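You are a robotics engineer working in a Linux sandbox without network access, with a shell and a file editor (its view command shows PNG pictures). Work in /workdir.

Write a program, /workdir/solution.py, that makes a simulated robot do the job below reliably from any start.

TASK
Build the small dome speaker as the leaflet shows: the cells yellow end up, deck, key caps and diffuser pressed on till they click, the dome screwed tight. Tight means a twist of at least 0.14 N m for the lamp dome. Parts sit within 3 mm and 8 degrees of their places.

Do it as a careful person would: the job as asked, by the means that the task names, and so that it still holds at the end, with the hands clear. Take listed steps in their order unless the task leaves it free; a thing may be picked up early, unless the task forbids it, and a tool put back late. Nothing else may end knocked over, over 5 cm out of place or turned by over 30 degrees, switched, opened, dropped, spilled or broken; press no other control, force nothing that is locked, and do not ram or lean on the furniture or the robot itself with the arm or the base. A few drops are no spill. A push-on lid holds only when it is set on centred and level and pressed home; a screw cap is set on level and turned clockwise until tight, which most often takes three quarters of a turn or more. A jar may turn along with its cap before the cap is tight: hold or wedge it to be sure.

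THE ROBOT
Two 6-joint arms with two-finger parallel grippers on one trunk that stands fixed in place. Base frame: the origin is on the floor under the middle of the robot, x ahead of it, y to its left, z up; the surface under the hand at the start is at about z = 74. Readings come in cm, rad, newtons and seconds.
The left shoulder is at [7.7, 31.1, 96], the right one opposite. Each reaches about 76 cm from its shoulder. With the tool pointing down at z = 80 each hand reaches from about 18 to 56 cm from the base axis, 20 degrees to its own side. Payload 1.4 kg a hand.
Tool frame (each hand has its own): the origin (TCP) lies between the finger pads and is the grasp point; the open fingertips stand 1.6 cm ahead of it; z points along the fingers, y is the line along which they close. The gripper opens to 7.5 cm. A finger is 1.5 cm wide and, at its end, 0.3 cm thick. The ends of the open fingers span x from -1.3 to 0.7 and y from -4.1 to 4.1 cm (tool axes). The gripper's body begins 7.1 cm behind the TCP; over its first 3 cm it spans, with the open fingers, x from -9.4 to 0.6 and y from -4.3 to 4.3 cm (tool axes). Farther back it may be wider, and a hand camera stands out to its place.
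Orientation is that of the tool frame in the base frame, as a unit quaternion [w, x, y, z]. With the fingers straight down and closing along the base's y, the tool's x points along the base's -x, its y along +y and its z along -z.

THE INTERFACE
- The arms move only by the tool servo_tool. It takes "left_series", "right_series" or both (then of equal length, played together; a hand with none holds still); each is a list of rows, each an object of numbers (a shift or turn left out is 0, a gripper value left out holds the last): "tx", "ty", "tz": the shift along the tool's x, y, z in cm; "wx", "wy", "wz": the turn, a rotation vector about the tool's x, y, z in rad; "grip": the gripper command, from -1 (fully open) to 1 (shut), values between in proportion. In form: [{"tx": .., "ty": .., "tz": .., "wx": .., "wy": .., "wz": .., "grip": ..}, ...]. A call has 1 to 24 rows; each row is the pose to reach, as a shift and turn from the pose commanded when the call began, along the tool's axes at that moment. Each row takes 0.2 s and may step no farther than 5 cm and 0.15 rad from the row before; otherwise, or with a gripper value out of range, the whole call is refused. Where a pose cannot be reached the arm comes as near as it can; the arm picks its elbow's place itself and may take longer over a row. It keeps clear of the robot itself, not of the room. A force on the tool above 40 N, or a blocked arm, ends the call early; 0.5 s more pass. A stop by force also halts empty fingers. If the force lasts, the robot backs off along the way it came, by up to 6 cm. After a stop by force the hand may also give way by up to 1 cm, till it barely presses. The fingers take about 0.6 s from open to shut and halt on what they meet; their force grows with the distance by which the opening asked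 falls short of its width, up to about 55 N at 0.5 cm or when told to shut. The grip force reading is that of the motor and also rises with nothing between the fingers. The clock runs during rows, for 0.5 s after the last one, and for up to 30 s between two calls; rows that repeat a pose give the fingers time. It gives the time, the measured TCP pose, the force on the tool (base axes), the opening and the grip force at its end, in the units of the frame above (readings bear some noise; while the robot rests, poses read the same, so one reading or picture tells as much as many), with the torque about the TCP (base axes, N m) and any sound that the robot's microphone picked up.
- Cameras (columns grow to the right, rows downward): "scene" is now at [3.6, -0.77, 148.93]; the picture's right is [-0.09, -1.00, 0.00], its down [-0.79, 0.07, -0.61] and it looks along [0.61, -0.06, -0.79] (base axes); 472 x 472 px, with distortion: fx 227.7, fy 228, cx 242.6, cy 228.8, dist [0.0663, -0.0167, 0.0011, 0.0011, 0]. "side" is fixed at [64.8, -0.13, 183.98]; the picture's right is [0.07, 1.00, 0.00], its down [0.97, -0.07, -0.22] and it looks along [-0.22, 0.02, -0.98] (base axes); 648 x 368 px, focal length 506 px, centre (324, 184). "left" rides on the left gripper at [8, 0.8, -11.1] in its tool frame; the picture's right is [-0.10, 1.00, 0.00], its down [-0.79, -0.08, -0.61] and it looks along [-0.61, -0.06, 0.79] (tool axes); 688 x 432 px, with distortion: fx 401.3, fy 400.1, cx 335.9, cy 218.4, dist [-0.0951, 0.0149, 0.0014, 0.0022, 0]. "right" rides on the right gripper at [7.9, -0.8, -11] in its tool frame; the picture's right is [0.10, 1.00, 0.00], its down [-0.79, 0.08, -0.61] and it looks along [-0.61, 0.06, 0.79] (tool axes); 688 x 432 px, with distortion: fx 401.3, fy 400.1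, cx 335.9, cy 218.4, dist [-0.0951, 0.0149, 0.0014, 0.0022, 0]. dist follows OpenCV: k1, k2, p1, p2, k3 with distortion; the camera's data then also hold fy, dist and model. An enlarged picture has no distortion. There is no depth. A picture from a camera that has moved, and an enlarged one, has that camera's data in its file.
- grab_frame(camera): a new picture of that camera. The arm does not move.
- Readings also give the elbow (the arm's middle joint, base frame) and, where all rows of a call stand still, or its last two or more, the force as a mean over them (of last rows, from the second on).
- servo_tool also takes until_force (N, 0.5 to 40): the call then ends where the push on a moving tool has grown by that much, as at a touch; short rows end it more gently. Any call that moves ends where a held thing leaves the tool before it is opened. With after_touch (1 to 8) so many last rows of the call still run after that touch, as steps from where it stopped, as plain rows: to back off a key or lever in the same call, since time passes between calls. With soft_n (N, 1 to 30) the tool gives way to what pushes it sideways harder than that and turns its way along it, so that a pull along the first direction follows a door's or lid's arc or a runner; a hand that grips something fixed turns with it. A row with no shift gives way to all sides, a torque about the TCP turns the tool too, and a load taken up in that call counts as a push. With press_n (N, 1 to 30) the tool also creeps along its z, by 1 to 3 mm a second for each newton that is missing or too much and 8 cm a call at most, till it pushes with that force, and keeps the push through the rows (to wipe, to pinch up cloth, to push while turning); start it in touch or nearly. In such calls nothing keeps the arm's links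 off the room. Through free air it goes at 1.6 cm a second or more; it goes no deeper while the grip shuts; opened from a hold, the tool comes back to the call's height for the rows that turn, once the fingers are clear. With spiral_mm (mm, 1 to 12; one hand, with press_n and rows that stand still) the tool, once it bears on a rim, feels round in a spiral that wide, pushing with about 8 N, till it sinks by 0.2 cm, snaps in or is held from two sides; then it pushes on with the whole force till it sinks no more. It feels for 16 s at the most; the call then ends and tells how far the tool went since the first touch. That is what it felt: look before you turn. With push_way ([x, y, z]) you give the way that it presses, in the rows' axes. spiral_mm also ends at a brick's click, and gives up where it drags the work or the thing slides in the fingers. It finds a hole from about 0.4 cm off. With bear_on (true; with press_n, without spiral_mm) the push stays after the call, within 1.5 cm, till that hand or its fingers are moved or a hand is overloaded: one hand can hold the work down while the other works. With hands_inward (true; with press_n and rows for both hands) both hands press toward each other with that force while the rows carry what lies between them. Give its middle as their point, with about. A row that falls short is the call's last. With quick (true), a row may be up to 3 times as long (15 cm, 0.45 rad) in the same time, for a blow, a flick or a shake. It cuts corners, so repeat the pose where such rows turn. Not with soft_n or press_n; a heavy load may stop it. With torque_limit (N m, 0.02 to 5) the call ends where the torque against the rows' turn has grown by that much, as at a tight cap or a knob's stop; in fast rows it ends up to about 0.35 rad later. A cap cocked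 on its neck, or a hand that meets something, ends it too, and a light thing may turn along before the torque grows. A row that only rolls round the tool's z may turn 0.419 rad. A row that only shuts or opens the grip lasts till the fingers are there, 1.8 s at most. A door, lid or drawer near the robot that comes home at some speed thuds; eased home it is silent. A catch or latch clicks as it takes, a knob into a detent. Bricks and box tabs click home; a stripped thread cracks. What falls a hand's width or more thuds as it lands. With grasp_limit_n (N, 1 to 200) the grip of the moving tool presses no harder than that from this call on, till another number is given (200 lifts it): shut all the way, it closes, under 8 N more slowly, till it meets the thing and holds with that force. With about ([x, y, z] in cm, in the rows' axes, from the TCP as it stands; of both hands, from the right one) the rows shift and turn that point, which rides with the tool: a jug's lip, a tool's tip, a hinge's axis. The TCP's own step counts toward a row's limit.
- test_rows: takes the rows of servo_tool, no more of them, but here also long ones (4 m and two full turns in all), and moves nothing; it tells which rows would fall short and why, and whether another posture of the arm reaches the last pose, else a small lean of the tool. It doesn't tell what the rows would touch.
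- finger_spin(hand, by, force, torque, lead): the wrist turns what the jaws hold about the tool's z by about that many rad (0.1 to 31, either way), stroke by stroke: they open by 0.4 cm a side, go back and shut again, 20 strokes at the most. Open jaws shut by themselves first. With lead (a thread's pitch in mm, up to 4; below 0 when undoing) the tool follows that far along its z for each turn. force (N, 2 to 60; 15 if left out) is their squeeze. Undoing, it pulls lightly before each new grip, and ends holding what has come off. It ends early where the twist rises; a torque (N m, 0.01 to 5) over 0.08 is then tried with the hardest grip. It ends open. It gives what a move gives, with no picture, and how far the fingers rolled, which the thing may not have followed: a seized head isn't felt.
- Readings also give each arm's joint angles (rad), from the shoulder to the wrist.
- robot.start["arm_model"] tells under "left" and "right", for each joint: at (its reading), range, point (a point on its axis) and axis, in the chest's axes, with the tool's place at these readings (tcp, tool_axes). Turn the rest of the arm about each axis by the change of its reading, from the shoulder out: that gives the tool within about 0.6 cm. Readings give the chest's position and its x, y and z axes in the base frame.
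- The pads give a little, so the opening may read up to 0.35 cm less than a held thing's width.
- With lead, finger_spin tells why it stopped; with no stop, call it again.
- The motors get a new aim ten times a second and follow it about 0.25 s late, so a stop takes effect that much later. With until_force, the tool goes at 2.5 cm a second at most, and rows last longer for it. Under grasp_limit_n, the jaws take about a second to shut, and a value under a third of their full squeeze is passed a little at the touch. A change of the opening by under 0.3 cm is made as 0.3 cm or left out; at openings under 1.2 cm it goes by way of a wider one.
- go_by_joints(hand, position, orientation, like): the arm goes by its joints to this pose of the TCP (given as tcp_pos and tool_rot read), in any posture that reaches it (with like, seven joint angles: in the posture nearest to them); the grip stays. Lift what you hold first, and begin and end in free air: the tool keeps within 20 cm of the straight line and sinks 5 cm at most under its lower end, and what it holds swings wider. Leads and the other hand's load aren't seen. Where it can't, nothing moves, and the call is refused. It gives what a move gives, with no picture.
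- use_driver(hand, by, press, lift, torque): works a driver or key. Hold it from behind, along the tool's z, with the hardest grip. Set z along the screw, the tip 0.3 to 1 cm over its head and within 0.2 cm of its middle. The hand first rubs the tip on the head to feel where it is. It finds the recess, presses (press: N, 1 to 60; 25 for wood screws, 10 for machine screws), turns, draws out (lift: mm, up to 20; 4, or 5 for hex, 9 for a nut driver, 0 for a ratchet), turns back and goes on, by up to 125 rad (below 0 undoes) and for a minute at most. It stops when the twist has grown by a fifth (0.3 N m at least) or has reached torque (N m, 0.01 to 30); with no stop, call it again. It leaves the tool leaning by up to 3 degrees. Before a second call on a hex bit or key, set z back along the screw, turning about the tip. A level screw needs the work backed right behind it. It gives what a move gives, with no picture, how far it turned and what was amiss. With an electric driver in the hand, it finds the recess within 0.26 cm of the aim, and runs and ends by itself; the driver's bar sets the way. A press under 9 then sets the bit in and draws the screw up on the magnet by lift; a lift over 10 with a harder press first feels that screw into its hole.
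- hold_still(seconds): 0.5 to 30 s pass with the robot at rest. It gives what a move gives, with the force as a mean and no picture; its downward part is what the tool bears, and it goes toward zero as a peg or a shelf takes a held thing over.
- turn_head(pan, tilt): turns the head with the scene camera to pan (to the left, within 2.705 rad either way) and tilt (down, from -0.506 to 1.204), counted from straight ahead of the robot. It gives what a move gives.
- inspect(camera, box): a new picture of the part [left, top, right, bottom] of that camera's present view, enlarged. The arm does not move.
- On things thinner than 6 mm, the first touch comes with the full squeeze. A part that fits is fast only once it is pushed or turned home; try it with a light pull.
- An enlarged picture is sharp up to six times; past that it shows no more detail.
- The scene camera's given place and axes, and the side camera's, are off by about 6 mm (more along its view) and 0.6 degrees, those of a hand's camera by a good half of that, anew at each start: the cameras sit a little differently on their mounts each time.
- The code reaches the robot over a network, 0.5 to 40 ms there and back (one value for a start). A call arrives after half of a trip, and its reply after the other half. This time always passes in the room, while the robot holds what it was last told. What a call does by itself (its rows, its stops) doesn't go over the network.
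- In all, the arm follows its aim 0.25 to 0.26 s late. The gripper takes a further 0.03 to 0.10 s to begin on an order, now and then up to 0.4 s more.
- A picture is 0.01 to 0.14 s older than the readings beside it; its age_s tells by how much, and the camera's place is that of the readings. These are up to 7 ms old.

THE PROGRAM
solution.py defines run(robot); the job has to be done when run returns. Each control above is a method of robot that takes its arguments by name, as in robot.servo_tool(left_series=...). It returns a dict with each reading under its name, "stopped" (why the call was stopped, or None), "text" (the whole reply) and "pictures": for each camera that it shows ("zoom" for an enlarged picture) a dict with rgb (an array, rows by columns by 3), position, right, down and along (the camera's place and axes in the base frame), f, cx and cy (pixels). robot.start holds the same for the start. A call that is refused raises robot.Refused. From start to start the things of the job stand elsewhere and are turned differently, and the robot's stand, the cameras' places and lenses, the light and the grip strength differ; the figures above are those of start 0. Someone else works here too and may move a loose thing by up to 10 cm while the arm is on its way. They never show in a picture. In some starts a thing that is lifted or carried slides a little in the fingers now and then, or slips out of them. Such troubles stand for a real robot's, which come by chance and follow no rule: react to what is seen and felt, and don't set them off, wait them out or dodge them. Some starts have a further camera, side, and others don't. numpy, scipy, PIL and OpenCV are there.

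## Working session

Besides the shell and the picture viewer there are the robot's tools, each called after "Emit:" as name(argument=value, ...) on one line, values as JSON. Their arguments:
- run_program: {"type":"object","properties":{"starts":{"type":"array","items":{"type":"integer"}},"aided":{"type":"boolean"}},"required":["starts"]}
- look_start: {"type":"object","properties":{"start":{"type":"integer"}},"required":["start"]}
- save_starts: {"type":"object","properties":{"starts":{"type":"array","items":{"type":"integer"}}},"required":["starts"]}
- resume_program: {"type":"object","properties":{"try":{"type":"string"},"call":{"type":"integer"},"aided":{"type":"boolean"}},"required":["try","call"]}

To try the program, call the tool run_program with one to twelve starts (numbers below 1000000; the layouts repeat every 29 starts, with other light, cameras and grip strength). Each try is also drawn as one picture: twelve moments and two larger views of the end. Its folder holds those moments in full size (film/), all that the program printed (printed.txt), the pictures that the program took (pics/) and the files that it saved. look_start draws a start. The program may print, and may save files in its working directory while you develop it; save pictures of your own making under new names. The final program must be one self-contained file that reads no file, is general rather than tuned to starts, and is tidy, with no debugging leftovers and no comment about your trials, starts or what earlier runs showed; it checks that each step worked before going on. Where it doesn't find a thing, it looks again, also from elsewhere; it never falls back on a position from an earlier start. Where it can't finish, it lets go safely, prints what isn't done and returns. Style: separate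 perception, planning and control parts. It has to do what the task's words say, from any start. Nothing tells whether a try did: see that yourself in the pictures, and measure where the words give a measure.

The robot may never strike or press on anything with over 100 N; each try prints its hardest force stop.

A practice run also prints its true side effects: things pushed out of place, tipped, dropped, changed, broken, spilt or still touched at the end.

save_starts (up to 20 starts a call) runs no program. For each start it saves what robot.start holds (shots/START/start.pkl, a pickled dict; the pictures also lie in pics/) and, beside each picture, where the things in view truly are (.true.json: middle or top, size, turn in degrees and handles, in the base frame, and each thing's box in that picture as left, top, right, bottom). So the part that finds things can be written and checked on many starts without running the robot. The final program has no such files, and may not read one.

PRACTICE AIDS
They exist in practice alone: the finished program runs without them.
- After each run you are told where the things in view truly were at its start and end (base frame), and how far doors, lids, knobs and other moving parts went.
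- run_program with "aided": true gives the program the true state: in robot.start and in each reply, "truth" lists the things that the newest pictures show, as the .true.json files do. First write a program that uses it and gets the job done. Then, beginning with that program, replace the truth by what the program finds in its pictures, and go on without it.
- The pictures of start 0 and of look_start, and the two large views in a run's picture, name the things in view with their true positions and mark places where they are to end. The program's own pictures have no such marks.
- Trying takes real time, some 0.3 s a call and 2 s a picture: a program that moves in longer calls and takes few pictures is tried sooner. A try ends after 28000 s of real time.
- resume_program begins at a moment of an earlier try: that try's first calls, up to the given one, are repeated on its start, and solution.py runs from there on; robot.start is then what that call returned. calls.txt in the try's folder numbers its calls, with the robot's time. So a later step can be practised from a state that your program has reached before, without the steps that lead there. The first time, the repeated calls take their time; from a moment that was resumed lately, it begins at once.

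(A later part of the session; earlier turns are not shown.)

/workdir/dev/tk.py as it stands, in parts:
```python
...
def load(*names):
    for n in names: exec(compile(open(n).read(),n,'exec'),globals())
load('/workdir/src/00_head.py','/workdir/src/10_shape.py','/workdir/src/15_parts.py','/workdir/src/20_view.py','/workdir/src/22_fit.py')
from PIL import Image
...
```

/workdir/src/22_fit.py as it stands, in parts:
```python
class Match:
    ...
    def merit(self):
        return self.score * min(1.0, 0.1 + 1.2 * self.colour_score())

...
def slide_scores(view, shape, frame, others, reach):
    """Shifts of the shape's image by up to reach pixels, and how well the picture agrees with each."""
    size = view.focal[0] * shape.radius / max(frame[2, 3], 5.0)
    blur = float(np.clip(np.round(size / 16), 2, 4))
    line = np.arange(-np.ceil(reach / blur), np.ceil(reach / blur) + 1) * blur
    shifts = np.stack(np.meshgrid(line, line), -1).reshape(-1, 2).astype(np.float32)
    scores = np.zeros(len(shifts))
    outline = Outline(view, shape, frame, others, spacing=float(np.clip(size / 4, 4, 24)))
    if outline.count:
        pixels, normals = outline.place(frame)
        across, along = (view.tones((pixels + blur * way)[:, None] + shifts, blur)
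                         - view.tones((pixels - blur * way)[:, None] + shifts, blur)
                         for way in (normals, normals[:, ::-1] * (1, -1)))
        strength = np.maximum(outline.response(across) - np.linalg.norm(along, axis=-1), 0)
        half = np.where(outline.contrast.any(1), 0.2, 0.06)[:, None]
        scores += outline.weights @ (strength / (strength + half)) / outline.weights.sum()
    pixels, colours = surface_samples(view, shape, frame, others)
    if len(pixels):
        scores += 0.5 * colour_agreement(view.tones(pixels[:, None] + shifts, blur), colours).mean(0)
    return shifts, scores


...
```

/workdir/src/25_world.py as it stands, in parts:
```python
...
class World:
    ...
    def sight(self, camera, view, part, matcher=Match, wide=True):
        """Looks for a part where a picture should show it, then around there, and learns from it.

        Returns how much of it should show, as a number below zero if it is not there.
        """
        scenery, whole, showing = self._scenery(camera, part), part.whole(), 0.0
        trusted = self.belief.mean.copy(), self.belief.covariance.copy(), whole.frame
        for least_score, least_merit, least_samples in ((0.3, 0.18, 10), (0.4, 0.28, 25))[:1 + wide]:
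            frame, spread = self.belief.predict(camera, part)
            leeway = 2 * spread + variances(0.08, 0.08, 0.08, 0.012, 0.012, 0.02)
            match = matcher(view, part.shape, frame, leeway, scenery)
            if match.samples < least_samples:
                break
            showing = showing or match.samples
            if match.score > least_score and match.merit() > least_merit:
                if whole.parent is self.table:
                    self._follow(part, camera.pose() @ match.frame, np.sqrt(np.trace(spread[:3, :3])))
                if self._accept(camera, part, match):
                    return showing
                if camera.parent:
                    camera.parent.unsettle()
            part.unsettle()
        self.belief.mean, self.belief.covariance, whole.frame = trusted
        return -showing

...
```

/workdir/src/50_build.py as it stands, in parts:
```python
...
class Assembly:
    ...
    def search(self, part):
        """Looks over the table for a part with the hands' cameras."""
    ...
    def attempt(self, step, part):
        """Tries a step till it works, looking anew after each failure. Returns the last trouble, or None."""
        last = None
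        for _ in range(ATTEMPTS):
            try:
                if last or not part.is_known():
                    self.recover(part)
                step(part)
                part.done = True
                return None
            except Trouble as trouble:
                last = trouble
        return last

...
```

```bash
cd /workdir; grep  ' NO ' runs/016_start*/log.txt | cut -c10-230
```

```text
start12/log.txt:[326 318s]   sight p70 l foot NO sc 0.44 n 53 col 0.22 sur -1 d [ 0.01 -0.02 -0.01] [-0.1  0.2 -0.2] err [ 0.96 -0.49 -0.19] yaw -0.8 lean 0.3/0
start12/log.txt:[334 323s]   sight p72 l foot NO sc 0.47 n 62 col 0.20 sur -1 d [ 0.   -0.01  0.04] [ 0.2  0.2 -0.2] err [ 0.96 -0.49 -0.21] yaw -0.8 lean 0.4/0
start12/log.txt:[349 338s]   sight p74 l foot NO sc 0.49 n 51 col 0.00 sur -1 d [-0.   -0.01  0.07] [ 0.2 -0.2 -0.1] err [ 1.   -0.52 -0.2 ] yaw -1.0 lean 0.4/0
start3/log.txt:[443 424s]   sight p92 r board NO sc 0.53 n 11 col 0.09 sur -1 d [-0.04 -0.02  0.01] [-0. -0. -0.] err [-0.76 -0.62  0.07] yaw -1.7 lean 0.6/0
start3/log.txt:[452 430s]   sight p94 r board NO sc 0.52 n 14 col 0.10 sur -1 d [-0.04  0.01 -0.02] [-0.  0. -0.] err [-0.74 -0.62  0.06] yaw -1.7 lean 0.6/0
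start3/log.txt:[559 531s]   sight p114 r red key cap NO sc 0.74 n 28 col 0.12 sur -1/-1 d [ 0.09  0.01 -0.12] [ 0.8  0.6 -0. ] err [-0.63 -0.67  0.01]  lean 0.5/1
start3/log.txt:[566 536s]   sight p116 r red key cap NO sc 0.70 n 29 col 0.07 sur -1/-1 d [-0.    0.02 -0.01] [-0.1  0.4  0. ] err [-0.58 -0.65 -0.01]  lean 0.8/1
start4/log.txt:[346 327s]   sight p74 l foot NO sc 0.59 n 65 col 0.00 sur -1 d [-0.01 -0.03  0.03] [-0.1  0.   0. ] err [-0.43 -0.46 -0.14] yaw -0.4 lean 0.5/0
start4/log.txt:[397 374s]   sight p86 l board NO sc 0.55 n 65 col 0.19 sur -1 d [-0.11  0.05  0.03] [ 0.1 -0.2  0. ] err [-0.41 -0.38 -0.04] yaw -0.5 lean 0.4/0
start5/log.txt:[133 152s]   sight p30 l cell NO sc 0.65 n 23 col 0.15 sur -1/-1 d [ 0.17 -0.01 -0.27] [ 1.2  0.9 -0.1] err [ 1.46 -1.39 -0.02]  lean 0.7/0
start5/log.txt:[337 329s]   sight p70 l foot NO sc 0.51 n 67 col 0.00 sur -1 d [ 0.    0.03 -0.02] [ 0.   0.1 -0.1] err [ 1.37 -1.43  0.01] yaw -2.4 lean 0.6/0
start5/log.txt:[345 334s]   sight p72 l foot NO sc 0.54 n 72 col 0.12 sur -1 d [0.   0.03 0.04] [ 0.2 -0.  -0.1] err [ 1.36 -1.44  0.01] yaw -2.4 lean 0.6/0
start5/log.txt:[360 348s]   sight p74 l foot NO sc 0.53 n 48 col 0.00 sur -1 d [-0.03 -0.02 -0.  ] [-0.   0.   0.2] err [ 1.38 -1.46  0.01] yaw -2.1 lean 0.6/0
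start5/log.txt:[470 452s]   sight p96 r foot NO sc 0.55 n 58 col 0.17 sur -1 d [-0.   -0.01 -0.  ] [-0.1  0.1 -0.1] err [ 1.41 -1.42 -0.09] yaw -1.8 lean 0.5/0
start5/log.txt:[519 499s]   sight p107 l driver NO sc 0.47 n 30 col 0.22 sur -1 d [-0.01 -0.02  0.01] [0.1 0.2 0. ] err [ 1.23 -1.42 -0.16] yaw -2.8 lean 0.7/0
start7/log.txt:[333 327s]   sight p70 l foot NO sc 0.64 n 57 col 0.08 sur -1 d [ 0.06 -0.01 -0.01] [-0.1  0.   0.4] err [-0.6   0.83  0.17] yaw 2.1 lean 0.7/0
start7/log.txt:[339 332s]   sight p72 l foot NO sc 0.52 n 67 col 0.00 sur -1 d [ 0.02 -0.04  0.05] [-0.3 -0.1  0.2] err [-0.61  0.83  0.15] yaw 2.1 lean 0.7/0
start7/log.txt:[359 350s]   sight p74 l foot NO sc 0.57 n 61 col 0.13 sur -1 d [-0.01  0.02  0.03] [-0.   0.1 -0. ] err [-0.6   0.85  0.16] yaw 1.9 lean 0.7/0
start7/log.txt:[411 399s]   sight p86 l board NO sc 0.59 n 72 col 0.10 sur -1 d [-0.07 -0.04 -0.03] [ 0.2 -0.  -0. ] err [-0.61  0.83  0.25] yaw 1.8 lean 0.7/0
start7/log.txt:[411 399s]   sight p87 r board NO sc 0.54 n 111 col 0.19 sur -1 d [ 0.    0.07 -0.04] [ 0.2 -0.1 -0.4] err [-0.61  0.83  0.25] yaw 1.8 lean 0.7/0
start7/log.txt:[443 437s]   sight p92 r board NO sc 0.52 n 14 col 0.08 sur -1 d [ 0.06  0.12 -0.01] [-0.  -0.1 -0. ] err [-0.64  0.83  0.23] yaw 1.6 lean 0.8/0
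start7/log.txt:[451 442s]   sight p94 r board NO sc 0.57 n 14 col 0.09 sur -1 d [0.01 0.1  0.01] [-0. -0. -0.] err [-0.62  0.84  0.22] yaw 1.6 lean 0.8/0
start7/log.txt:[474 462s]   sight p98 r foot NO sc 0.49 n 60 col 0.16 sur -1 d [ 0.01  0.03 -0.  ] [ 0.1  0.  -0. ] err [-0.58  0.95  0.06] yaw 1.8 lean 0.8/0
start7/log.txt:[474 462s]   sight p99 l foot NO sc 0.49 n 83 col 0.17 sur -1 d [-0.04  0.07  0.02] [ 0.2  0.2 -0.1] err [-0.58  0.95  0.06] yaw 1.8 lean 0.8/0
start7/log.txt:[608 582s]   sight p124 r yellow key cap NO sc 0.62 n 33 col 0.13 sur -1/-1 d [-0.   -0.02  0.  ] [-0.7  0.7 -0. ] err [-0.46  0.88  0.01]  lean 1.1/1
start7/log.txt:[608 582s]   sight p125 l yellow key cap NO sc 0.71 n 19 col 0.12 sur -1/-1 d [-0.06 -0.04 -0.07] [ 0.5  1.1 -0.2] err [-0.46  0.88  0.01]  lean 1.1/1
start7/log.txt:[617 588s]   sight p126 r yellow key cap NO sc 0.16 n 52 col 0.17 sur -1/-1 d [-0.84 -0.11 -0.31] [-2.9  8.8  0.4] err [-0.41  0.82  0.02]  lean 1.1/1
start7/log.txt:[617 588s]   sight p127 l yellow key cap NO sc 0.71 n 22 col 0.06 sur -1/-1 d [-0.09 -0.07 -0.09] [-0.3  0.9 -0.3] err [-0.41  0.82  0.02]  lean 1.1/1
start9/log.txt:[130 151s]   sight p30 l cell NO sc 0.49 n 31 col 0.16 sur -1/-1 d [ 0.15  0.   -0.31] [ 1.2  0.8 -0. ] err [0.14 1.38 0.36]  lean 0.5/1
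start9/log.txt:[443 439s]   sight p97 r board NO sc 0.62 n 90 col 0.10 sur -1 d [ 0.01  0.05 -0.02] [ 0.1  0.1 -1.8] err [0.11 1.34 0.31] yaw 3.7 lean 0.3/0
start9/log.txt:[835 810s]   sight p163 l grille NO sc 0.47 n 88 col 0.23 sur -1 d [-0.01 -0.01  0.01] [-0.2  0.1  0. ] err [ 0.1   1.3  -0.02]  lean 0.6/0
start9/log.txt:[937 919s]   sight p173 l grille NO sc 0.50 n 89 col 0.21 sur -1 d [-0.01  0.   -0.01] [-0.1  0.   0. ] err [ 0.07  1.36 -0.01]  lean 0.6/0
```

```bash
cd /workdir; ls runs/016_start5/pics | sort -n | tail -8; ls runs/016_start5/ov_* | tail -3; cat runs/016_start5/pics/588_zoom.json | head -30
```

```text
563_zoom.json
563_zoom.png
582_zoom.json
582_zoom.png
583_zoom.json
583_zoom.png
588_zoom.json
588_zoom.png
runs/016_start5/ov_0519_107.jpg
runs/016_start5/ov_0539_108.jpg
runs/016_start5/ov_0539_109.jpg
{"position": [34.11, -24.48, 88.83], "right": [-0.2264, 0.9739, -0.0161], "down": [0.5093, 0.1324, 0.8504], "along": [0.8303, 0.1843, -0.526], "f": 1261.7, "cx": 326.2, "cy": 556.9, "age_s": 0.091}
```

View /workdir/runs/016_start5/pics/588_zoom.png

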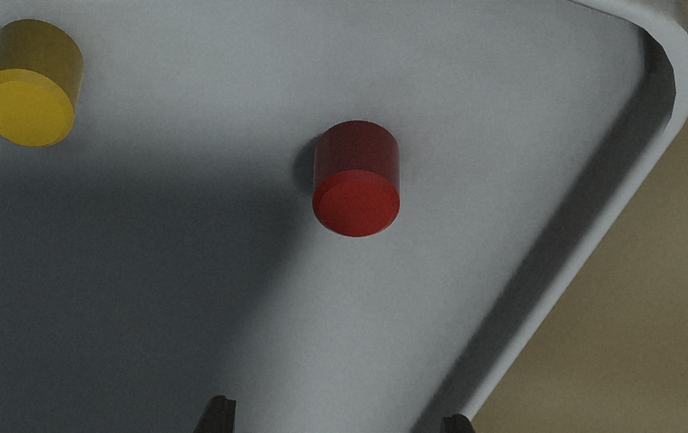

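```bash
cd /workdir; python3 dev/mont.py -c 3 -o /tmp/m.png runs/016_start7/ov_*_124.jpg runs/016_start7/ov_*_125.jpg runs/016_start3/ov_*_114.jpg runs/016_start9/ov_*_30.jpg runs/016_start7/ov_*_86.jpg runs/016_start7/ov_*_72.jpg; cat dev/mont.py
```

```text
import sys,glob
from PIL import Image, ImageDraw
def mont(fs,cols,out,scale=1.0,rot=False,gain=None):
    ims=[Image.open(f).convert('RGB') for f in fs]
    w=int(max(i.width for i in ims)*scale); h=int(max(i.height for i in ims)*scale)
    W=Image.new('RGB',(w*cols,h*((len(ims)+cols-1)//cols)))
    for k,(i,f) in enumerate(zip(ims,fs)):
        if rot: i=i.rotate(180)
        if gain: i=i.point(lambda v:int(255*(v/255)**gain))
        i=i.resize((int(i.width*scale),int(i.height*scale)),Image.LANCZOS)
        ImageDraw.Draw(i).text((3,3),f.split('/')[-1],fill=(255,255,0))
        W.paste(i,((k%cols)*w,(k//cols)*h))
    W.save(out)
if __name__=='__main__':
    import argparse
    a=argparse.ArgumentParser(); a.add_argument('fs',nargs='+'); a.add_argument('-c',type=int,default=3); a.add_argument('-s',type=float,default=1); a.add_argument('-r',action='store_true'); a.add_argument('-g',type=float,default=None); a.add_argument('-o',default='/tmp/a.png')
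    a=a.parse_args(); mont(a.fs,a.c,a.o,a.s,a.r,a.g)
```

View /tmp/m.png

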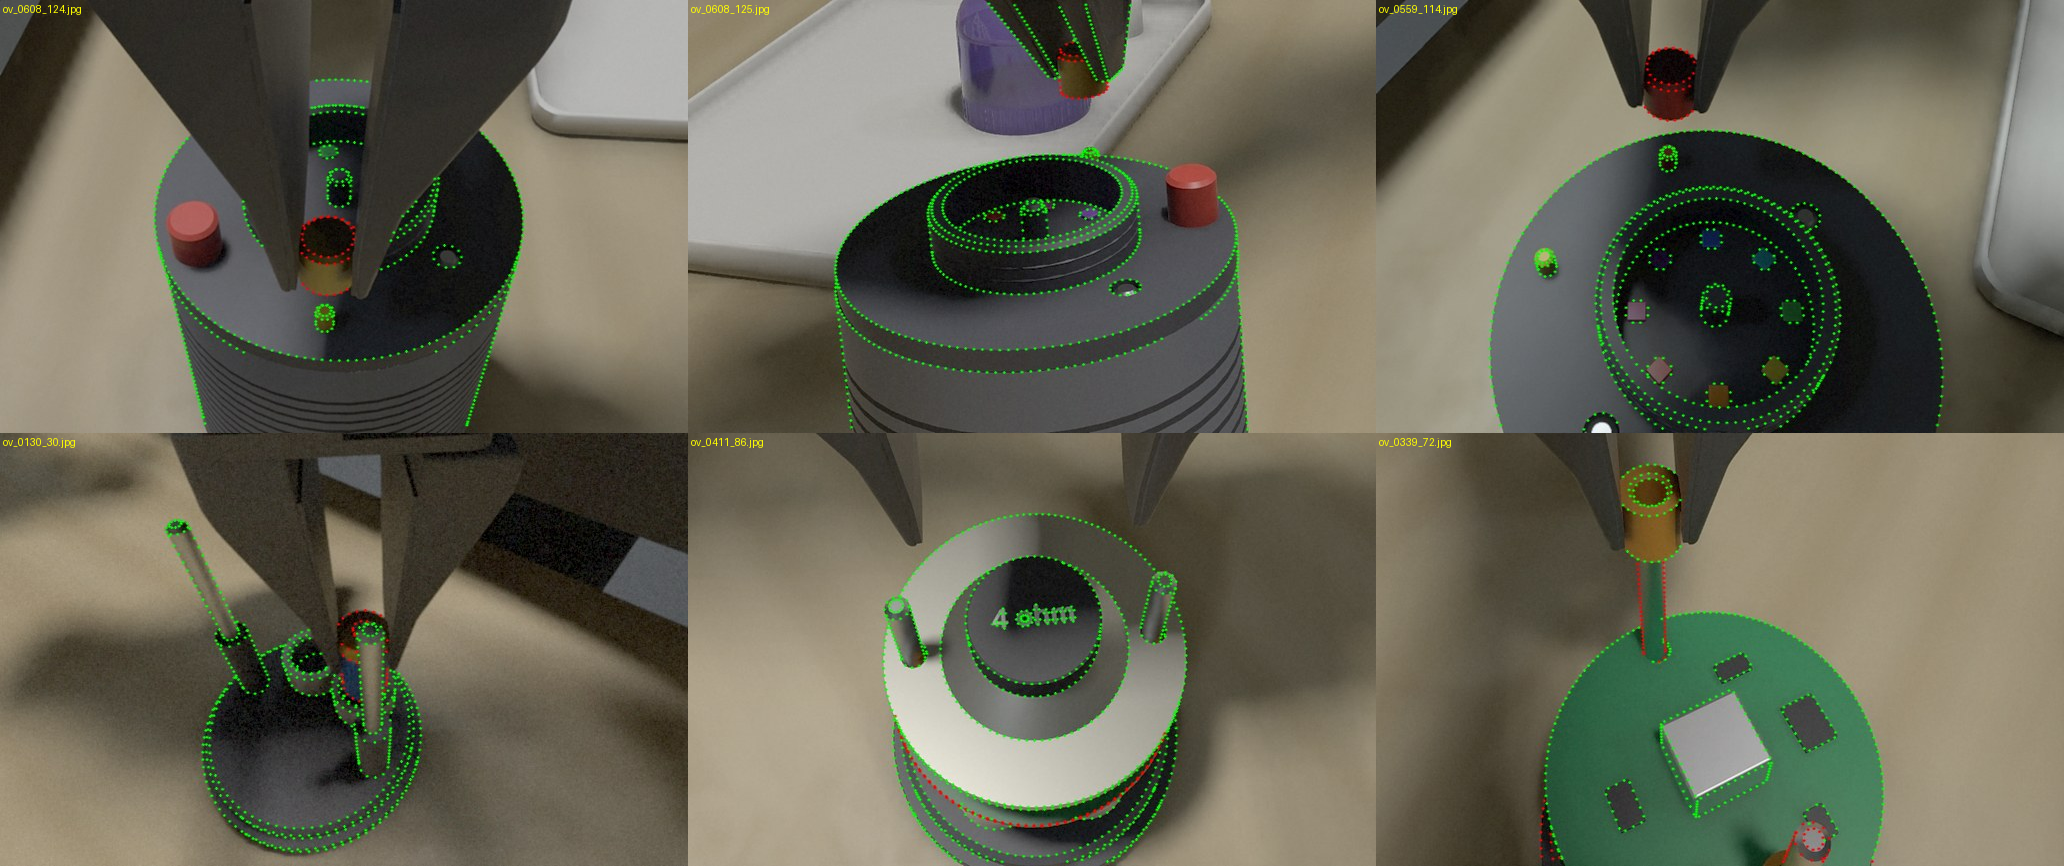

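```bash
cd /workdir; python3 - <<'EOF'
import re
def sub(path,a,b):
    s=open(path).read(); assert s.count(a)==1,(path,a,s.count(a)); open(path,'w').write(s.replace(a,b))
sub('src/22_fit.py',"blur = float(np.clip(np.round(size / 16), 2, 4))","blur = float(max(np.clip(np.round(size / 16), 2, 4), np.ceil(reach / 70)))")
sub('src/25_world.py',"""        for least_score, least_merit, least_samples in ((0.3, 0.18, 10), (0.4, 0.28, 25))[:1 + wide]:
""","""        # A part in the fingers or on the speaker may be in deep shade, where clear edges have to do without colour.
        near = 0.3, 0.18, 10, np.inf if part.parent is self.table else 0.48
        for least_score, least_merit, least_samples, clear_score in (near, (0.4, 0.28, 25, np.inf))[:1 + wide]:
""")
sub('src/25_world.py',"if match.score > least_score and match.merit() > least_merit:","if match.score > clear_score or match.score > least_score and match.merit() > least_merit:")
sub('src/50_build.py',"""            except Trouble as trouble:
                last = trouble""","""            except (Trouble, np.linalg.LinAlgError, cv2.error) as trouble:
                last = trouble""")
EOF
cat > dev/slide.py <<'EOF'
import re,sys,glob
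import numpy as np
for f in sorted(glob.glob(sys.argv[1])):
    cur=None; held=False
    for l in open(f):
        m=re.search(r'STEP (\w+) (.*)',l)
        if m: cur=m.group(2).strip(); held=False
        if 'clamp gap' in l: held=True
        m=re.search(r'sight p\d+ (\w) (.*?) (OK2?|NO) .* d \[(.*?)\] \[(.*?)\]',l)
        if m and held and m.group(2)==cur and m.group(3)!='NO':
            d=np.array(m.group(4).split(),float); a=np.array(m.group(5).split(),float)
            if m.group(3)=='OK2' or np.abs(a).max()>3.5 or np.abs(d).max()>0.45: print(f[5:-8],l[:170].rstrip())
EOF
python3 dev/slide.py 'runs/01[36]_*/log.txt'
```

```text
013_start0 [60 84s]   sight p20 l foot OK sc 0.65 n 268 col 0.49 sur 2 d [0.07 0.57 0.35] [-1.2 -1.5  3. ] err [-0.37 -0.53  0.04] yaw -1.0 lean 0.1/0
013_start0 [695 664s]   sight p157 r dome OK sc 0.58 n 86 col 0.82 sur 10 d [-0.08 -0.    0.9 ] [ 0.4 -1.8 -0. ] err [-0.79 -0.51  0.11]  lean 0.9/0
013_start1 [94 117s]   sight p33 l foot OK sc 0.63 n 264 col 0.72 sur 9 d [-0.44  0.55 -0.86] [-1.7  1.5  1. ] err [-0.4   0.18  0.03] yaw -1.0 lean 0.4/0
013_start1 [96 120s]   sight p34 l foot OK sc 0.73 n 409 col 0.46 sur 18 d [-0.23  0.1   0.58] [-0.6  0.1 -0.3] err [-0.06 -0.15  0.01] yaw -1.5 lean 0.5/0
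013_start1 [718 677s]   sight p162 r dome OK sc 0.55 n 87 col 0.83 sur 13 d [-0.13  0.01  1.  ] [ 0.  -1.9 -0. ] err [ 0.05 -0.62 -0.11]  lean 1.1/0
013_start10 [57 74s]   sight p20 l foot OK sc 0.65 n 252 col 0.65 sur 4 d [2.69 0.77 1.94] [-0.2 -3.9  3. ] err [-1.08  0.69 -0.03] yaw 0.6 lean 0.3/0
013_start10 [680 634s]   sight p149 r dome OK sc 0.49 n 87 col 0.79 sur 9 d [-0.09  0.    0.84] [ 1.2  0.4 -0. ] err [-1.13  0.28  0.15]  lean 1.6/0
013_start11 [75 104s]   sight p31 r foot OK sc 0.65 n 424 col 0.60 sur 17 d [ 0.03 -0.06  0.57] [ 0.   1.2 -0.1] err [-0.99  0.16  0.22] yaw -1.0 lean 0.4/0
013_start11 [80 113s]   sight p32 l foot OK sc 0.63 n 259 col 0.79 sur 3 d [2.22 1.08 1.26] [ 2.6 -1.9 -1.3] err [-0.97  0.12  0.19] yaw -1.0 lean 0.5/0
013_start11 [698 696s]   sight p161 r dome OK sc 0.52 n 87 col 0.82 sur 8 d [-0.06 -0.02  0.84] [ 0.6 -1.  -0. ] err [-1.01 -0.12 -0.07]  lean 1.4/0
013_start2 [56 73s]   sight p20 l foot OK sc 0.60 n 264 col 0.83 sur 7 d [ 0.32  0.55 -0.44] [ 0.2  1.3 -2.4] err [-0.25  0.13  0.09] yaw -0.5 lean 0.3/0
013_start2 [58 77s]   sight p21 l foot OK sc 0.71 n 404 col 0.39 sur 11 d [-0.22  0.18  0.47] [-0.1  0.1 -0.3] err [ 0.04 -0.16  0.06] yaw -0.9 lean 0.3/0
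013_start2 [673 644s]   sight p149 r dome OK sc 0.52 n 88 col 0.84 sur 10 d [-0.11 -0.01  0.87] [ 0.8 -0.8 -0. ] err [ 0.1  -0.41 -0.28]  lean 1.6/0
013_start3 [59 75s]   sight p19 r foot OK sc 0.70 n 403 col 0.71 sur 11 d [ 0.11 -0.19  0.56] [-0.9  0.1 -0.1] err [-0.96  0.01  0.6 ] yaw -0.0 lean 0.2/0
013_start3 [64 85s]   sight p20 l foot OK sc 0.69 n 277 col 0.69 sur 9 d [ 0.46  0.39 -0.9 ] [-1.4 -1.4 -0.8] err [-0.78 -0.12  0.5 ] yaw -0.6 lean 0.3/0
013_start3 [66 88s]   sight p21 l foot OK sc 0.75 n 417 col 0.49 sur 19 d [-0.54 -0.13  0.26] [-0.5 -0.  -0.2] err [-0.57 -0.3   0.52] yaw -0.7 lean 0.3/0
013_start4 [59 81s]   sight p20 l foot OK sc 0.59 n 263 col 0.78 sur 7 d [ 0.41  1.24 -0.02] [-0.2  0.2  0.3] err [-0.78  0.08  0.16] yaw -0.2 lean 0.3/0
013_start4 [61 85s]   sight p21 l foot OK sc 0.73 n 412 col 0.48 sur 14 d [-0.15  0.2   0.5 ] [-0.1 -0.  -0.3] err [-0.44 -0.25  0.12] yaw -0.8 lean 0.3/0
013_start6 [51 60s]   sight p19 r foot OK sc 0.67 n 441 col 0.75 sur 7 d [ 0.11 -0.03  0.5 ] [-0.2  0.6 -0.3] err [-0.54  0.24  0.32] yaw 0.6 lean 0.2/0
013_start6 [56 69s]   sight p20 l foot OK sc 0.63 n 264 col 0.76 sur 11 d [-0.25  0.13 -1.16] [-2.3  1.  -0.8] err [-0.3   0.09  0.29] yaw -0.2 lean 0.3/0
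013_start6 [58 73s]   sight p21 l foot OK sc 0.73 n 395 col 0.65 sur 13 d [-0.2   0.16  0.54] [-0.1  0.1 -0.5] err [ 0.01 -0.22  0.24] yaw -0.7 lean 0.3/0
013_start6 [415 406s]   sight p101 r grille OK sc 0.66 n 190 col 0.50 sur 25 d [-0.19  0.08 -0.61] [0.2 1.1 0.3] err [ 0.17 -0.43 -0.04]  lean 3.0/3
013_start6 [434 421s]   sight p106 l grille OK2 sc 0.65 n 186 col 0.44 sur 49/0 d [-0.27 -0.18  0.01] [-1.2  0.9 -0.4] err [ 0.21 -0.59 -0.33]  lean 2.0/1
013_start6 [520 504s]   sight p124 l red key cap OK sc 0.59 n 25 col 0.55 sur 3 d [0.05 0.03 0.01] [ 0.3 -3.7 -0. ] err [ 0.16 -0.55 -0.3 ]  lean 0.9/0
013_start6 [704 667s]   sight p157 r dome OK sc 0.54 n 88 col 0.78 sur 11 d [-0.13  0.04  0.94] [ 1.  -0.3 -0. ] err [ 0.09 -0.59 -0.14]  lean 1.6/0
013_start7 [83 122s]   sight p32 r foot OK sc 0.69 n 403 col 0.81 sur 3 d [-0.67 -0.98  0.13] [-0.3  0.5 26.3] err [0.21 0.5  0.06] yaw 1.2 lean 0.1/0
013_start7 [446 463s]   sight p110 l grille OK2 sc 0.66 n 228 col 0.64 sur 50/3 d [-0.21 -0.26  0.  ] [-0.3  0.2  0.1] err [-0.72  0.69  0.41]  lean 0.9/0
013_start7 [706 696s]   sight p161 r dome OK sc 0.49 n 87 col 0.80 sur 10 d [-0.12 -0.    0.9 ] [ 1.2 -0.1 -0. ] err [-0.5   0.8   0.35]  lean 1.6/0
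013_start7 [764 761s]   sight p168 r dome OK sc 0.55 n 104 col 0.74 sur 26 d [-0.   -0.2   0.52] [ 0.4 -0.3  0. ] err [-0.51  0.7   0.16]  lean 0.9/0
013_start7 [817 817s]   sight p173 r dome OK sc 0.54 n 103 col 0.74 sur 21 d [ 0.04 -0.12  0.51] [ 0.4 -0.3  0. ] err [-0.5   0.72  0.16]  lean 0.8/0
013_start7 [871 873s]   sight p178 r dome OK sc 0.52 n 103 col 0.76 sur 18 d [ 0.07 -0.15  0.49] [ 0.5 -0.1  0. ] err [-0.47  0.73  0.16]  lean 0.8/0
013_start8 [63 88s]   sight p20 l foot OK sc 0.61 n 254 col 0.67 sur 1 d [ 0.43 -0.95  0.28] [-1.9 -0.4  1. ] err [0.14 0.15 0.07] yaw 0.2 lean 0.2/0
013_start8 [703 664s]   sight p158 r dome OK sc 0.51 n 87 col 0.80 sur 12 d [-0.14 -0.03  0.99] [ 1.  -0.6 -0. ] err [-0.2   0.24  0.07]  lean 1.1/0
013_start9 [44 61s]   sight p17 r foot OK2 sc 0.69 n 303 col 0.65 sur 38/19 d [ 0.34 -0.    0.09] [-0.6 -0.2  3.2] err [0.47 0.89 0.22] yaw 0.4 lean 2.4/2
013_start9 [60 82s]   sight p20 l foot OK sc 0.63 n 276 col 0.60 sur 19 d [ 1.08 -1.75  1.35] [ 1.  -2.7 -1.5] err [0.68 0.37 0.46] yaw 1.0 lean 0.2/0
013_start9 [62 86s]   sight p21 l foot OK sc 0.67 n 406 col 0.53 sur 39/7 d [ 0.71 -0.36 -0.48] [ 0.5 -0.6  0.1] err [0.04 0.09 0.38] yaw 1.2 lean 0.2/0
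013_start9 [64 92s]   sight p22 l foot OK sc 0.62 n 416 col 0.68 sur 53/5 d [-0.59  1.2  -0.23] [ 0.4 -0.4  0. ] err [1.04 0.88 0.29] yaw 1.4 lean 0.2/0
013_start9 [92 120s]   sight p28 r cell OK2 sc 0.74 n 34 col 0.56 sur 36/2 d [ 0.23 -0.21 -0.02] [-0.7  1.5 -0.7] err [0.1  0.41 0.33]  lean 2.8/3
013_start9 [411 423s]   sight p101 r grille OK2 sc 0.64 n 199 col 0.72 sur 46/22 d [-0.36  0.08  0.27] [ 1.8 -1.4  1.2] err [1.69 1.94 0.17]  lean 1.2/2
013_start9 [415 428s]   sight p103 l grille OK2 sc 0.49 n 173 col 0.74 sur 45/2 d [ 0.35  0.07 -0.12] [ 1.9  0.6 -1.4] err [0.2  1.19 0.04]  lean 2.7/1
013_start9 [421 432s]   sight p104 r grille OK2 sc 0.64 n 204 col 0.59 sur 39/2 d [-0.38 -0.08  0.16] [-1.5 -0.7  1.3] err [-0.05  0.86  0.14]  lean 1.4/2
013_start9 [467 477s]   sight p113 r deck OK2 sc 0.57 n 393 col 0.53 sur 41/15 d [0.22 0.08 0.01] [-0.2  0.1  0. ] err [1.56 2.07 0.1 ] yaw 2.0 lean 0.7/1
013_start9 [698 687s]   sight p158 r dome OK sc 0.54 n 89 col 0.68 sur 15 d [-0.18 -0.04  0.98] [ 1.  -1.1 -0. ] err [0.08 1.06 0.09]  lean 1.2/0
013_start9 [750 742s]   sight p163 l dome OK sc 0.60 n 80 col 0.69 sur 15 d [ 0.13 -0.1   0.48] [-0.3  0.5  0. ] err [0.26 1.19 0.16]  lean 1.1/0
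016_start12 [73 89s]   sight p19 l foot OK sc 0.66 n 262 col 0.61 sur 11 d [-1.2   0.29 -1.6 ] [-0.6  3.9 -1.5] err [ 0.45  0.27 -0.  ] yaw -0.1 lean 0.2/0
016_start12 [76 94s]   sight p20 l foot OK sc 0.72 n 423 col 0.47 sur 29 d [-0.26  0.43  0.78] [ 0.3  0.3 -0.2] err [ 0.92 -0.18 -0.04] yaw -1.0 lean 0.3/0
016_start12 [738 691s]   sight p148 r dome OK sc 0.53 n 88 col 0.77 sur 10 d [-0.11 -0.01  0.88] [ 1.2 -0.3 -0. ] err [ 0.98 -0.64 -0.09]  lean 1.3/0
016_start12 [798 758s]   sight p155 r dome OK sc 0.54 n 103 col 0.69 sur 24 d [ 0.15 -0.16  0.52] [ 0.3 -0.2  0. ] err [ 0.96 -0.48 -0.25]  lean 1.1/0
016_start12 [853 816s]   sight p160 r dome OK sc 0.54 n 103 col 0.66 sur 19 d [ 0.13 -0.15  0.48] [0.3 0.  0. ] err [ 1.04 -0.59 -0.24]  lean 1.2/0
016_start12 [936 898s]   sight p168 r dome OK sc 0.60 n 81 col 0.76 sur 13 d [-0.03 -0.15  0.46] [ 0.7 -0.6 -0. ] err [ 0.99 -0.54 -0.01]  lean 1.1/0
016_start3 [79 97s]   sight p19 l foot OK sc 0.68 n 275 col 0.64 sur 11 d [ 0.5   0.62 -0.38] [-1.9 -1.4  0.1] err [-1.01  0.2  -0.03] yaw -1.6 lean 0.3/0
016_start3 [746 695s]   sight p148 r dome OK sc 0.53 n 85 col 0.65 sur 18 d [-0.15  0.01  1.12] [-0.3 -2.4 -0. ] err [-0.77 -0.82  0.24]  lean 0.8/0
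016_start4 [68 86s]   sight p19 l foot OK sc 0.64 n 259 col 0.81 sur 6 d [ 0.58  1.17 -0.1 ] [0.1 0.2 0.1] err [-0.77  0.03  0.19] yaw -0.3 lean 0.3/0
016_start4 [71 90s]   sight p20 l foot OK sc 0.72 n 418 col 0.37 sur 12 d [-0.11  0.18  0.51] [-0.   0.  -0.2] err [-0.46 -0.27  0.14] yaw -0.8 lean 0.3/0
016_start4 [731 679s]   sight p148 r dome OK sc 0.57 n 88 col 0.81 sur 12 d [-0.16  0.03  0.93] [ 0.8 -0.9 -0. ] err [-0.38 -0.48 -0.11]  lean 1.4/0
016_start5 [73 92s]   sight p19 r foot OK sc 0.63 n 279 col 0.72 sur 19 d [-2.65 -1.21  0.48] [-0.3  2.  -1.3] err [ 1.76 -1.43 -0.05] yaw -1.7 lean 0.4/0
016_start7 [74 96s]   sight p19 l foot OK sc 0.63 n 242 col 0.68 sur 5 d [ 1.58 -2.64  2.15] [-1.  -4.  -3.8] err [-0.1   0.57  0.08] yaw 1.7 lean 0.3/0
016_start7 [739 697s]   sight p148 r dome OK sc 0.51 n 87 col 0.70 sur 12 d [-0.12 -0.01  0.95] [ 0.9 -1.7 -0. ] err [-0.61  0.88  0.18]  lean 1.3/0
016_start9 [73 93s]   sight p19 l foot OK sc 0.60 n 266 col 0.67 sur 11 d [ 2.61 -1.74  0.88] [ 0.3 -2.2 -1.7] err [0.95 0.92 0.39] yaw 1.6 lean 0.0/0
016_start9 [778 751s]   sight p158 r dome OK sc 0.53 n 88 col 0.67 sur 11 d [-0.13 -0.02  0.91] [ 1.  -0.7 -0. ] err [0.11 1.18 0.18]  lean 1.1/0
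```

```bash
cd /workdir; cat > dev/done.py <<'EOF'
import re,sys,glob
import numpy as np
np.set_printoptions(precision=2,suppress=True,linewidth=200)
R={};L={}
for f in sorted(glob.glob(sys.argv[1])):
    step=None; last=None
    for l in open(f):
        m=re.search(r'STEP (\w+) (.*)',l)
        if m: step=m.group(1)+' '+m.group(2).strip()
        m=re.search(r'lower \w to -0.60 left (\S+)',l)
        if m: L.setdefault(step,[]).append(float(m.group(1)))
        m=re.search(r'DONE (.*?) \[(.*?)\]',l)
        if m: R.setdefault(step,[]).append(np.array(m.group(2).split(),float))
for k,v in R.items():
    v=np.array(v)
    if k.startswith('bring'): continue
    l=np.array(L.get(k,[0]))
    print('%-20s n%2d xy max %.2f  z %.2f..%.2f lean max %.1f  left %.2f..%.2f n%d'%(k,len(v),np.hypot(v[:,0],v[:,1]).max(),v[:,2].min(),v[:,2].max(),np.degrees(np.hypot(v[:,3],v[:,4]).max()),l.min(),l.max(),len(l)))
EOF
python3 dev/done.py 'runs/016_*/log.txt'; grep -A200 'STEP fit dome' runs/016_start3/log.txt | grep 'dome\|lower\|twist' | cut -c1-170 | head -40
```

```text
fit cell             n12 xy max 0.02  z 0.02..0.08 lean max 0.8  left -0.07..0.08 n12
fit board            n 6 xy max 0.06  z 0.06..0.08 lean max 0.0  left -0.08..0.04 n6
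fit spacer           n12 xy max 0.05  z 0.07..0.11 lean max 0.0  left -0.09..0.04 n12
fit driver           n 6 xy max 0.06  z 0.07..0.10 lean max 0.0  left 0.00..0.06 n6
fit grille           n 6 xy max 0.06  z -0.03..0.01 lean max 0.0  left -0.16..-0.03 n6
fit deck             n 6 xy max 0.03  z -0.00..0.05 lean max 0.6  left 0.02..0.08 n6
fit red key cap      n 5 xy max 0.03  z 0.02..0.05 lean max 0.0  left -0.08..0.05 n5
fit yellow key cap   n 5 xy max 0.01  z -0.00..0.03 lean max 0.0  left -0.10..-0.06 n5
fit diffuser         n 5 xy max 0.04  z -0.12..-0.10 lean max 0.8  left 0.01..0.08 n5
fit dome             n 5 xy max 0.02  z 0.61..0.64 lean max 1.3  left 0.46..0.58 n5
tighten dome         n 5 xy max 0.03  z 0.06..0.08 lean max 1.3  left 0.00..0.00 n1
[695 650s] STEP fit dome
[700 657s]   sight p140 r dome OK sc 0.51 n 106 col 0.66 sur 13 d [-0.15 -0.06  0.41] [-0.9 -0.4 -0. ] err [-2.26 -1.37 -0.05]  lean 0.2/0
[703 660s]   sight p141 r dome OK sc 0.53 n 95 col 0.68 sur 3 d [-0.08  0.01  0.22] [-0.2  0.   0. ] err [-2.28 -1.36  0.01]  lean 0.2/0
[708 664s] lower r to 4.40 left 4.34 miss [ 0.01 -0.03  4.34] [-0.13 -0.13  0.17] F [-0.2  0.5 -0.3]
[709 664s]   sight p142 r dome OK sc 0.53 n 99 col 0.69 sur 2 d [-0.04 -0.02  0.11] [-0.3 -0.3  0.2] err [-2.29 -1.36  0.03]  lean 0.2/0
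[715 670s] lower r to 0.00 left 0.05 miss [-0.03 -0.08  0.05] [ 0.08  0.1  -0.  ] F [-0.6 -0.4  1.2]
[718 672s]   sight p143 r dome OK sc 0.47 n 89 col 0.68 sur 4 d [ 0.08 -0.01 -0.15] [-0.4 -2.4 -0. ] err [-2.36 -1.28  0.04]  lean 1.0/1
[723 678s]   sight p144 r dome OK sc 0.58 n 78 col 0.70 sur 1 d [-0.01 -0.01  0.02] [ 0.3 -0.3 -0. ] err [-0.83 -0.91  0.26]  lean 0.7/2
[723 678s]   sight p145 l dome OK sc 0.46 n 75 col 0.72 sur 27 d [ 0.24  0.17 -0.2 ] [-0.8  2.8  0. ] err [-0.71 -0.72 -0.05]  lean 1.9/2
[730 684s] lower r to 1.60 left 1.61 miss [-0.06 -0.06  1.61] [-0.16  0.13 -0.09] F [ 0.1 -0.1  0. ]
[732 684s]   sight p146 r dome OK sc 0.54 n 85 col 0.72 sur 5 d [-0.11 -0.    0.17] [0.1 0.  0. ] err [-0.73 -0.81 -0.06]  lean 0.9/1
[732 684s]   sight p147 l dome OK sc 0.49 n 87 col 0.64 sur 5 d [0.17 0.2  0.09] [-0.2  0.7  0. ] err [-0.72 -0.78 -0.08]  lean 1.1/1
[735 687s] lower r to 0.75 left 0.64 miss [0.02 0.06 0.64] [-0.1   0.07  0.18] F [1.  0.5 1.2]
[741 692s] lower r to -0.60 left 0.46 miss [0.03 0.03 0.46] [-0.02 -0.65  0.11] F [ 0.1 -0.3  7.3]
[746 695s]   sight p148 r dome OK sc 0.53 n 85 col 0.65 sur 18 d [-0.15  0.01  1.12] [-0.3 -2.4 -0. ] err [-0.77 -0.82  0.24]  lean 0.8/0
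[746 695s]   sight p149 l dome OK sc 0.44 n 92 col 0.80 sur 12 d [ 0.2   0.17 -0.15] [-0.   1.4  0. ] err [-0.69 -0.7  -0.  ]  lean 0.6/0
[746 695s] DONE dome [-0.02  0.01  0.64  0.   -0.    2.97] [('speaker foot', [33.3, -0.2, 79.2], -109.0), ('lamp deck', [33.3, -0.2, 84.6], -109.0), ('lamp dome', [33.3, 
[746 695s] STEP tighten dome
[752 704s]   sight p150 r dome OK sc 0.54 n 101 col 0.67 sur 21 d [-0.01 -0.12  0.51] [ 0.4  0.1 -0. ] err [-0.71 -0.7   0.02]  lean 0.6/0
[756 708s] lower r to 4.40 left 4.34 miss [-0.03 -0.08  4.34] [ 0.13 -0.01 -0.01] F [ 0.4  0.2 -0.3]
[757 708s]   sight p151 r dome OK sc 0.58 n 101 col 0.62 sur 18 d [ 0.04 -0.09  0.41] [ 0.6 -0.  -0. ] err [-0.71 -0.7   0.04]  lean 0.6/0
[766 715s] lower r to 0.00 left -0.01 miss [-0.04 -0.07 -0.01] [-0.04 -0.09 -0.02] F [-0.7 -0.2  1. ]
[795 744s] twist 0.08 sweep 225 push 20
[800 747s]   sight p153 r dome OK sc 0.50 n 81 col 0.65 sur 8 d [0.06 0.14 0.29] [-0.1  0.3  0. ] err [-0.69 -0.67  0.14]  lean 0.6/0
[800 747s]   sight p154 l dome OK sc 0.48 n 96 col 0.76 sur 15 d [ 0.18  0.23 -0.06] [-0.8  0.2  0. ] err [-0.69 -0.67 -0.07]  lean 0.6/0
[806 760s]   sight p155 r dome OK sc 0.54 n 100 col 0.67 sur 16 d [-0.02 -0.13  0.43] [ 0.5 -0.1 -0. ] err [-0.69 -0.68 -0.06]  lean 0.5/0
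[810 763s] lower r to 4.40 left 4.42 miss [-0.02  0.06  4.42] [ 0.03 -0.01 -0.14] F [-0.2  1.   0.9]
[811 763s]   sight p156 r dome OK sc 0.57 n 100 col 0.64 sur 24 d [ 0.03 -0.22  0.36] [ 0.5  0.1 -0. ] err [-0.68 -0.69 -0.05]  lean 0.6/0
[818 770s] lower r to 0.00 left -0.17 miss [-0.03 -0.08 -0.17] [-0.11 -0.11  0.09] F [-3.2 -3.5  0. ]
[847 798s] twist 0.08 sweep 225 push 20
[852 801s]   sight p158 r dome OK sc 0.42 n 81 col 0.69 sur 6 d [ 0.04  0.06 -0.05] [-0.4  1.1  0. ] err [-0.76 -0.64 -0.05]  lean 0.6/0
[852 801s]   sight p159 l dome OK sc 0.48 n 97 col 0.77 sur 2 d [0.12 0.16 0.09] [-0.5  0.2  0. ] err [-0.76 -0.63 -0.07]  lean 0.6/0
[858 814s]   sight p160 r dome OK sc 0.55 n 101 col 0.65 sur 12 d [-0.05 -0.15  0.26] [-0.3  0.8  0. ] err [-0.75 -0.65 -0.07]  lean 0.6/0
[863 818s] lower r to 4.40 left 4.42 miss [-0.05 -0.01  4.42] [ 0.04  0.12 -0.28] F [-2.6 -3.4 -1.4]
[864 818s]   sight p161 r dome OK sc 0.55 n 100 col 0.64 sur 19 d [-0.02 -0.16  0.4 ] [ 0.7  0.  -0. ] err [-0.75 -0.66 -0.05]  lean 0.7/0
[872 825s] lower r to 0.00 left 0.00 miss [0.   0.04 0.  ] [0.12 0.02 0.11] F [ 0.7 -0.6  0.8]
[901 853s] twist 0.06 sweep 225 push 20
[906 856s]   sight p163 r dome OK sc 0.44 n 80 col 0.66 sur 6 d [ 0.04  0.05 -0.03] [-0.5  0.9  0. ] err [-0.71 -0.7  -0.04]  lean 0.7/0
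[906 856s]   sight p164 l dome OK sc 0.45 n 97 col 0.79 sur 2 d [0.07 0.1  0.07] [ 0.3  0.6 -0. ] err [-0.71 -0.7  -0.03]  lean 0.7/0
[912 870s]   sight p165 r dome OK sc 0.53 n 99 col 0.68 sur 17 d [-0.02 -0.16  0.44] [ 0.7 -0.2 -0. ] err [-0.71 -0.71 -0.02]  lean 0.7/0
```

```bash
cd /workdir; python3 dev/mont.py -c 3 -o /tmp/m.png runs/016_start3/ov_*_{140,141,148,149,156,163}.jpg; grep -h -o '{[^{]*"lamp dome"[^}]*}' shots/0/pics/*.true.json | head -2; python3 -c "
import json,glob
for f in glob.glob('/workdir/shots/0/pics/*.true.json'):
    for t in json.load(open(f))['things']:
        if 'dome' in t['name'] or 'diffuser' in t['name']: print(t)
"
```

```text
{"name": "lamp dome", "centre": [43.8, -31.8, 77.6], "size": [5.6, 5.6, 6.4], "yaw": -102.0, "tilt": 0, "foot_top_z": [74.4, 80.8]}
{"name": "lamp dome", "centre": [43.8, -31.8, 77.6], "size": [5.6, 5.6, 6.4], "yaw": -102.0, "tilt": 0, "foot_top_z": [74.4, 80.8], "box": [99, 145, 176, 220]}
{'name': 'light diffuser', 'centre': [40.7, -41.2, 76.3], 'size': [2.2, 2.2, 3.8], 'yaw': -102.0, 'tilt': 0, 'foot_top_z': [74.4, 78.2], 'box': [122, 190, 136, 203]}
{'name': 'lamp dome', 'centre': [43.8, -31.8, 77.6], 'size': [5.6, 5.6, 6.4], 'yaw': -102.0, 'tilt': 0, 'foot_top_z': [74.4, 80.8], 'box': [155, 192, 186, 221]}
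{'name': 'light diffuser', 'centre': [40.7, -41.2, 76.3], 'size': [2.2, 2.2, 3.8], 'yaw': -102.0, 'tilt': 0, 'foot_top_z': [74.4, 78.2], 'box': [339, 258, 348, 267]}
{'name': 'lamp dome', 'centre': [43.8, -31.8, 77.6], 'size': [5.6, 5.6, 6.4], 'yaw': -102.0, 'tilt': 0, 'foot_top_z': [74.4, 80.8], 'box': [308, 246, 327, 265]}
{'name': 'light diffuser', 'centre': [40.7, -41.2, 76.3], 'size': [2.2, 2.2, 3.8], 'yaw': -102.0, 'tilt': 0, 'foot_top_z': [74.4, 78.2], 'box': [23, 127, 64, 160]}
{'name': 'lamp dome', 'centre': [43.8, -31.8, 77.6], 'size': [5.6, 5.6, 6.4], 'yaw': -102.0, 'tilt': 0, 'foot_top_z': [74.4, 80.8], 'box': [99, 145, 176, 220]}
{'name': 'light diffuser', 'centre': [40.7, -41.2, 76.3], 'size': [2.2, 2.2, 3.8], 'yaw': -102.0, 'tilt': 0, 'foot_top_z': [74.4, 78.2]}
{'name': 'lamp dome', 'centre': [43.8, -31.8, 77.6], 'size': [5.6, 5.6, 6.4], 'yaw': -102.0, 'tilt': 0, 'foot_top_z': [74.4, 80.8]}
```

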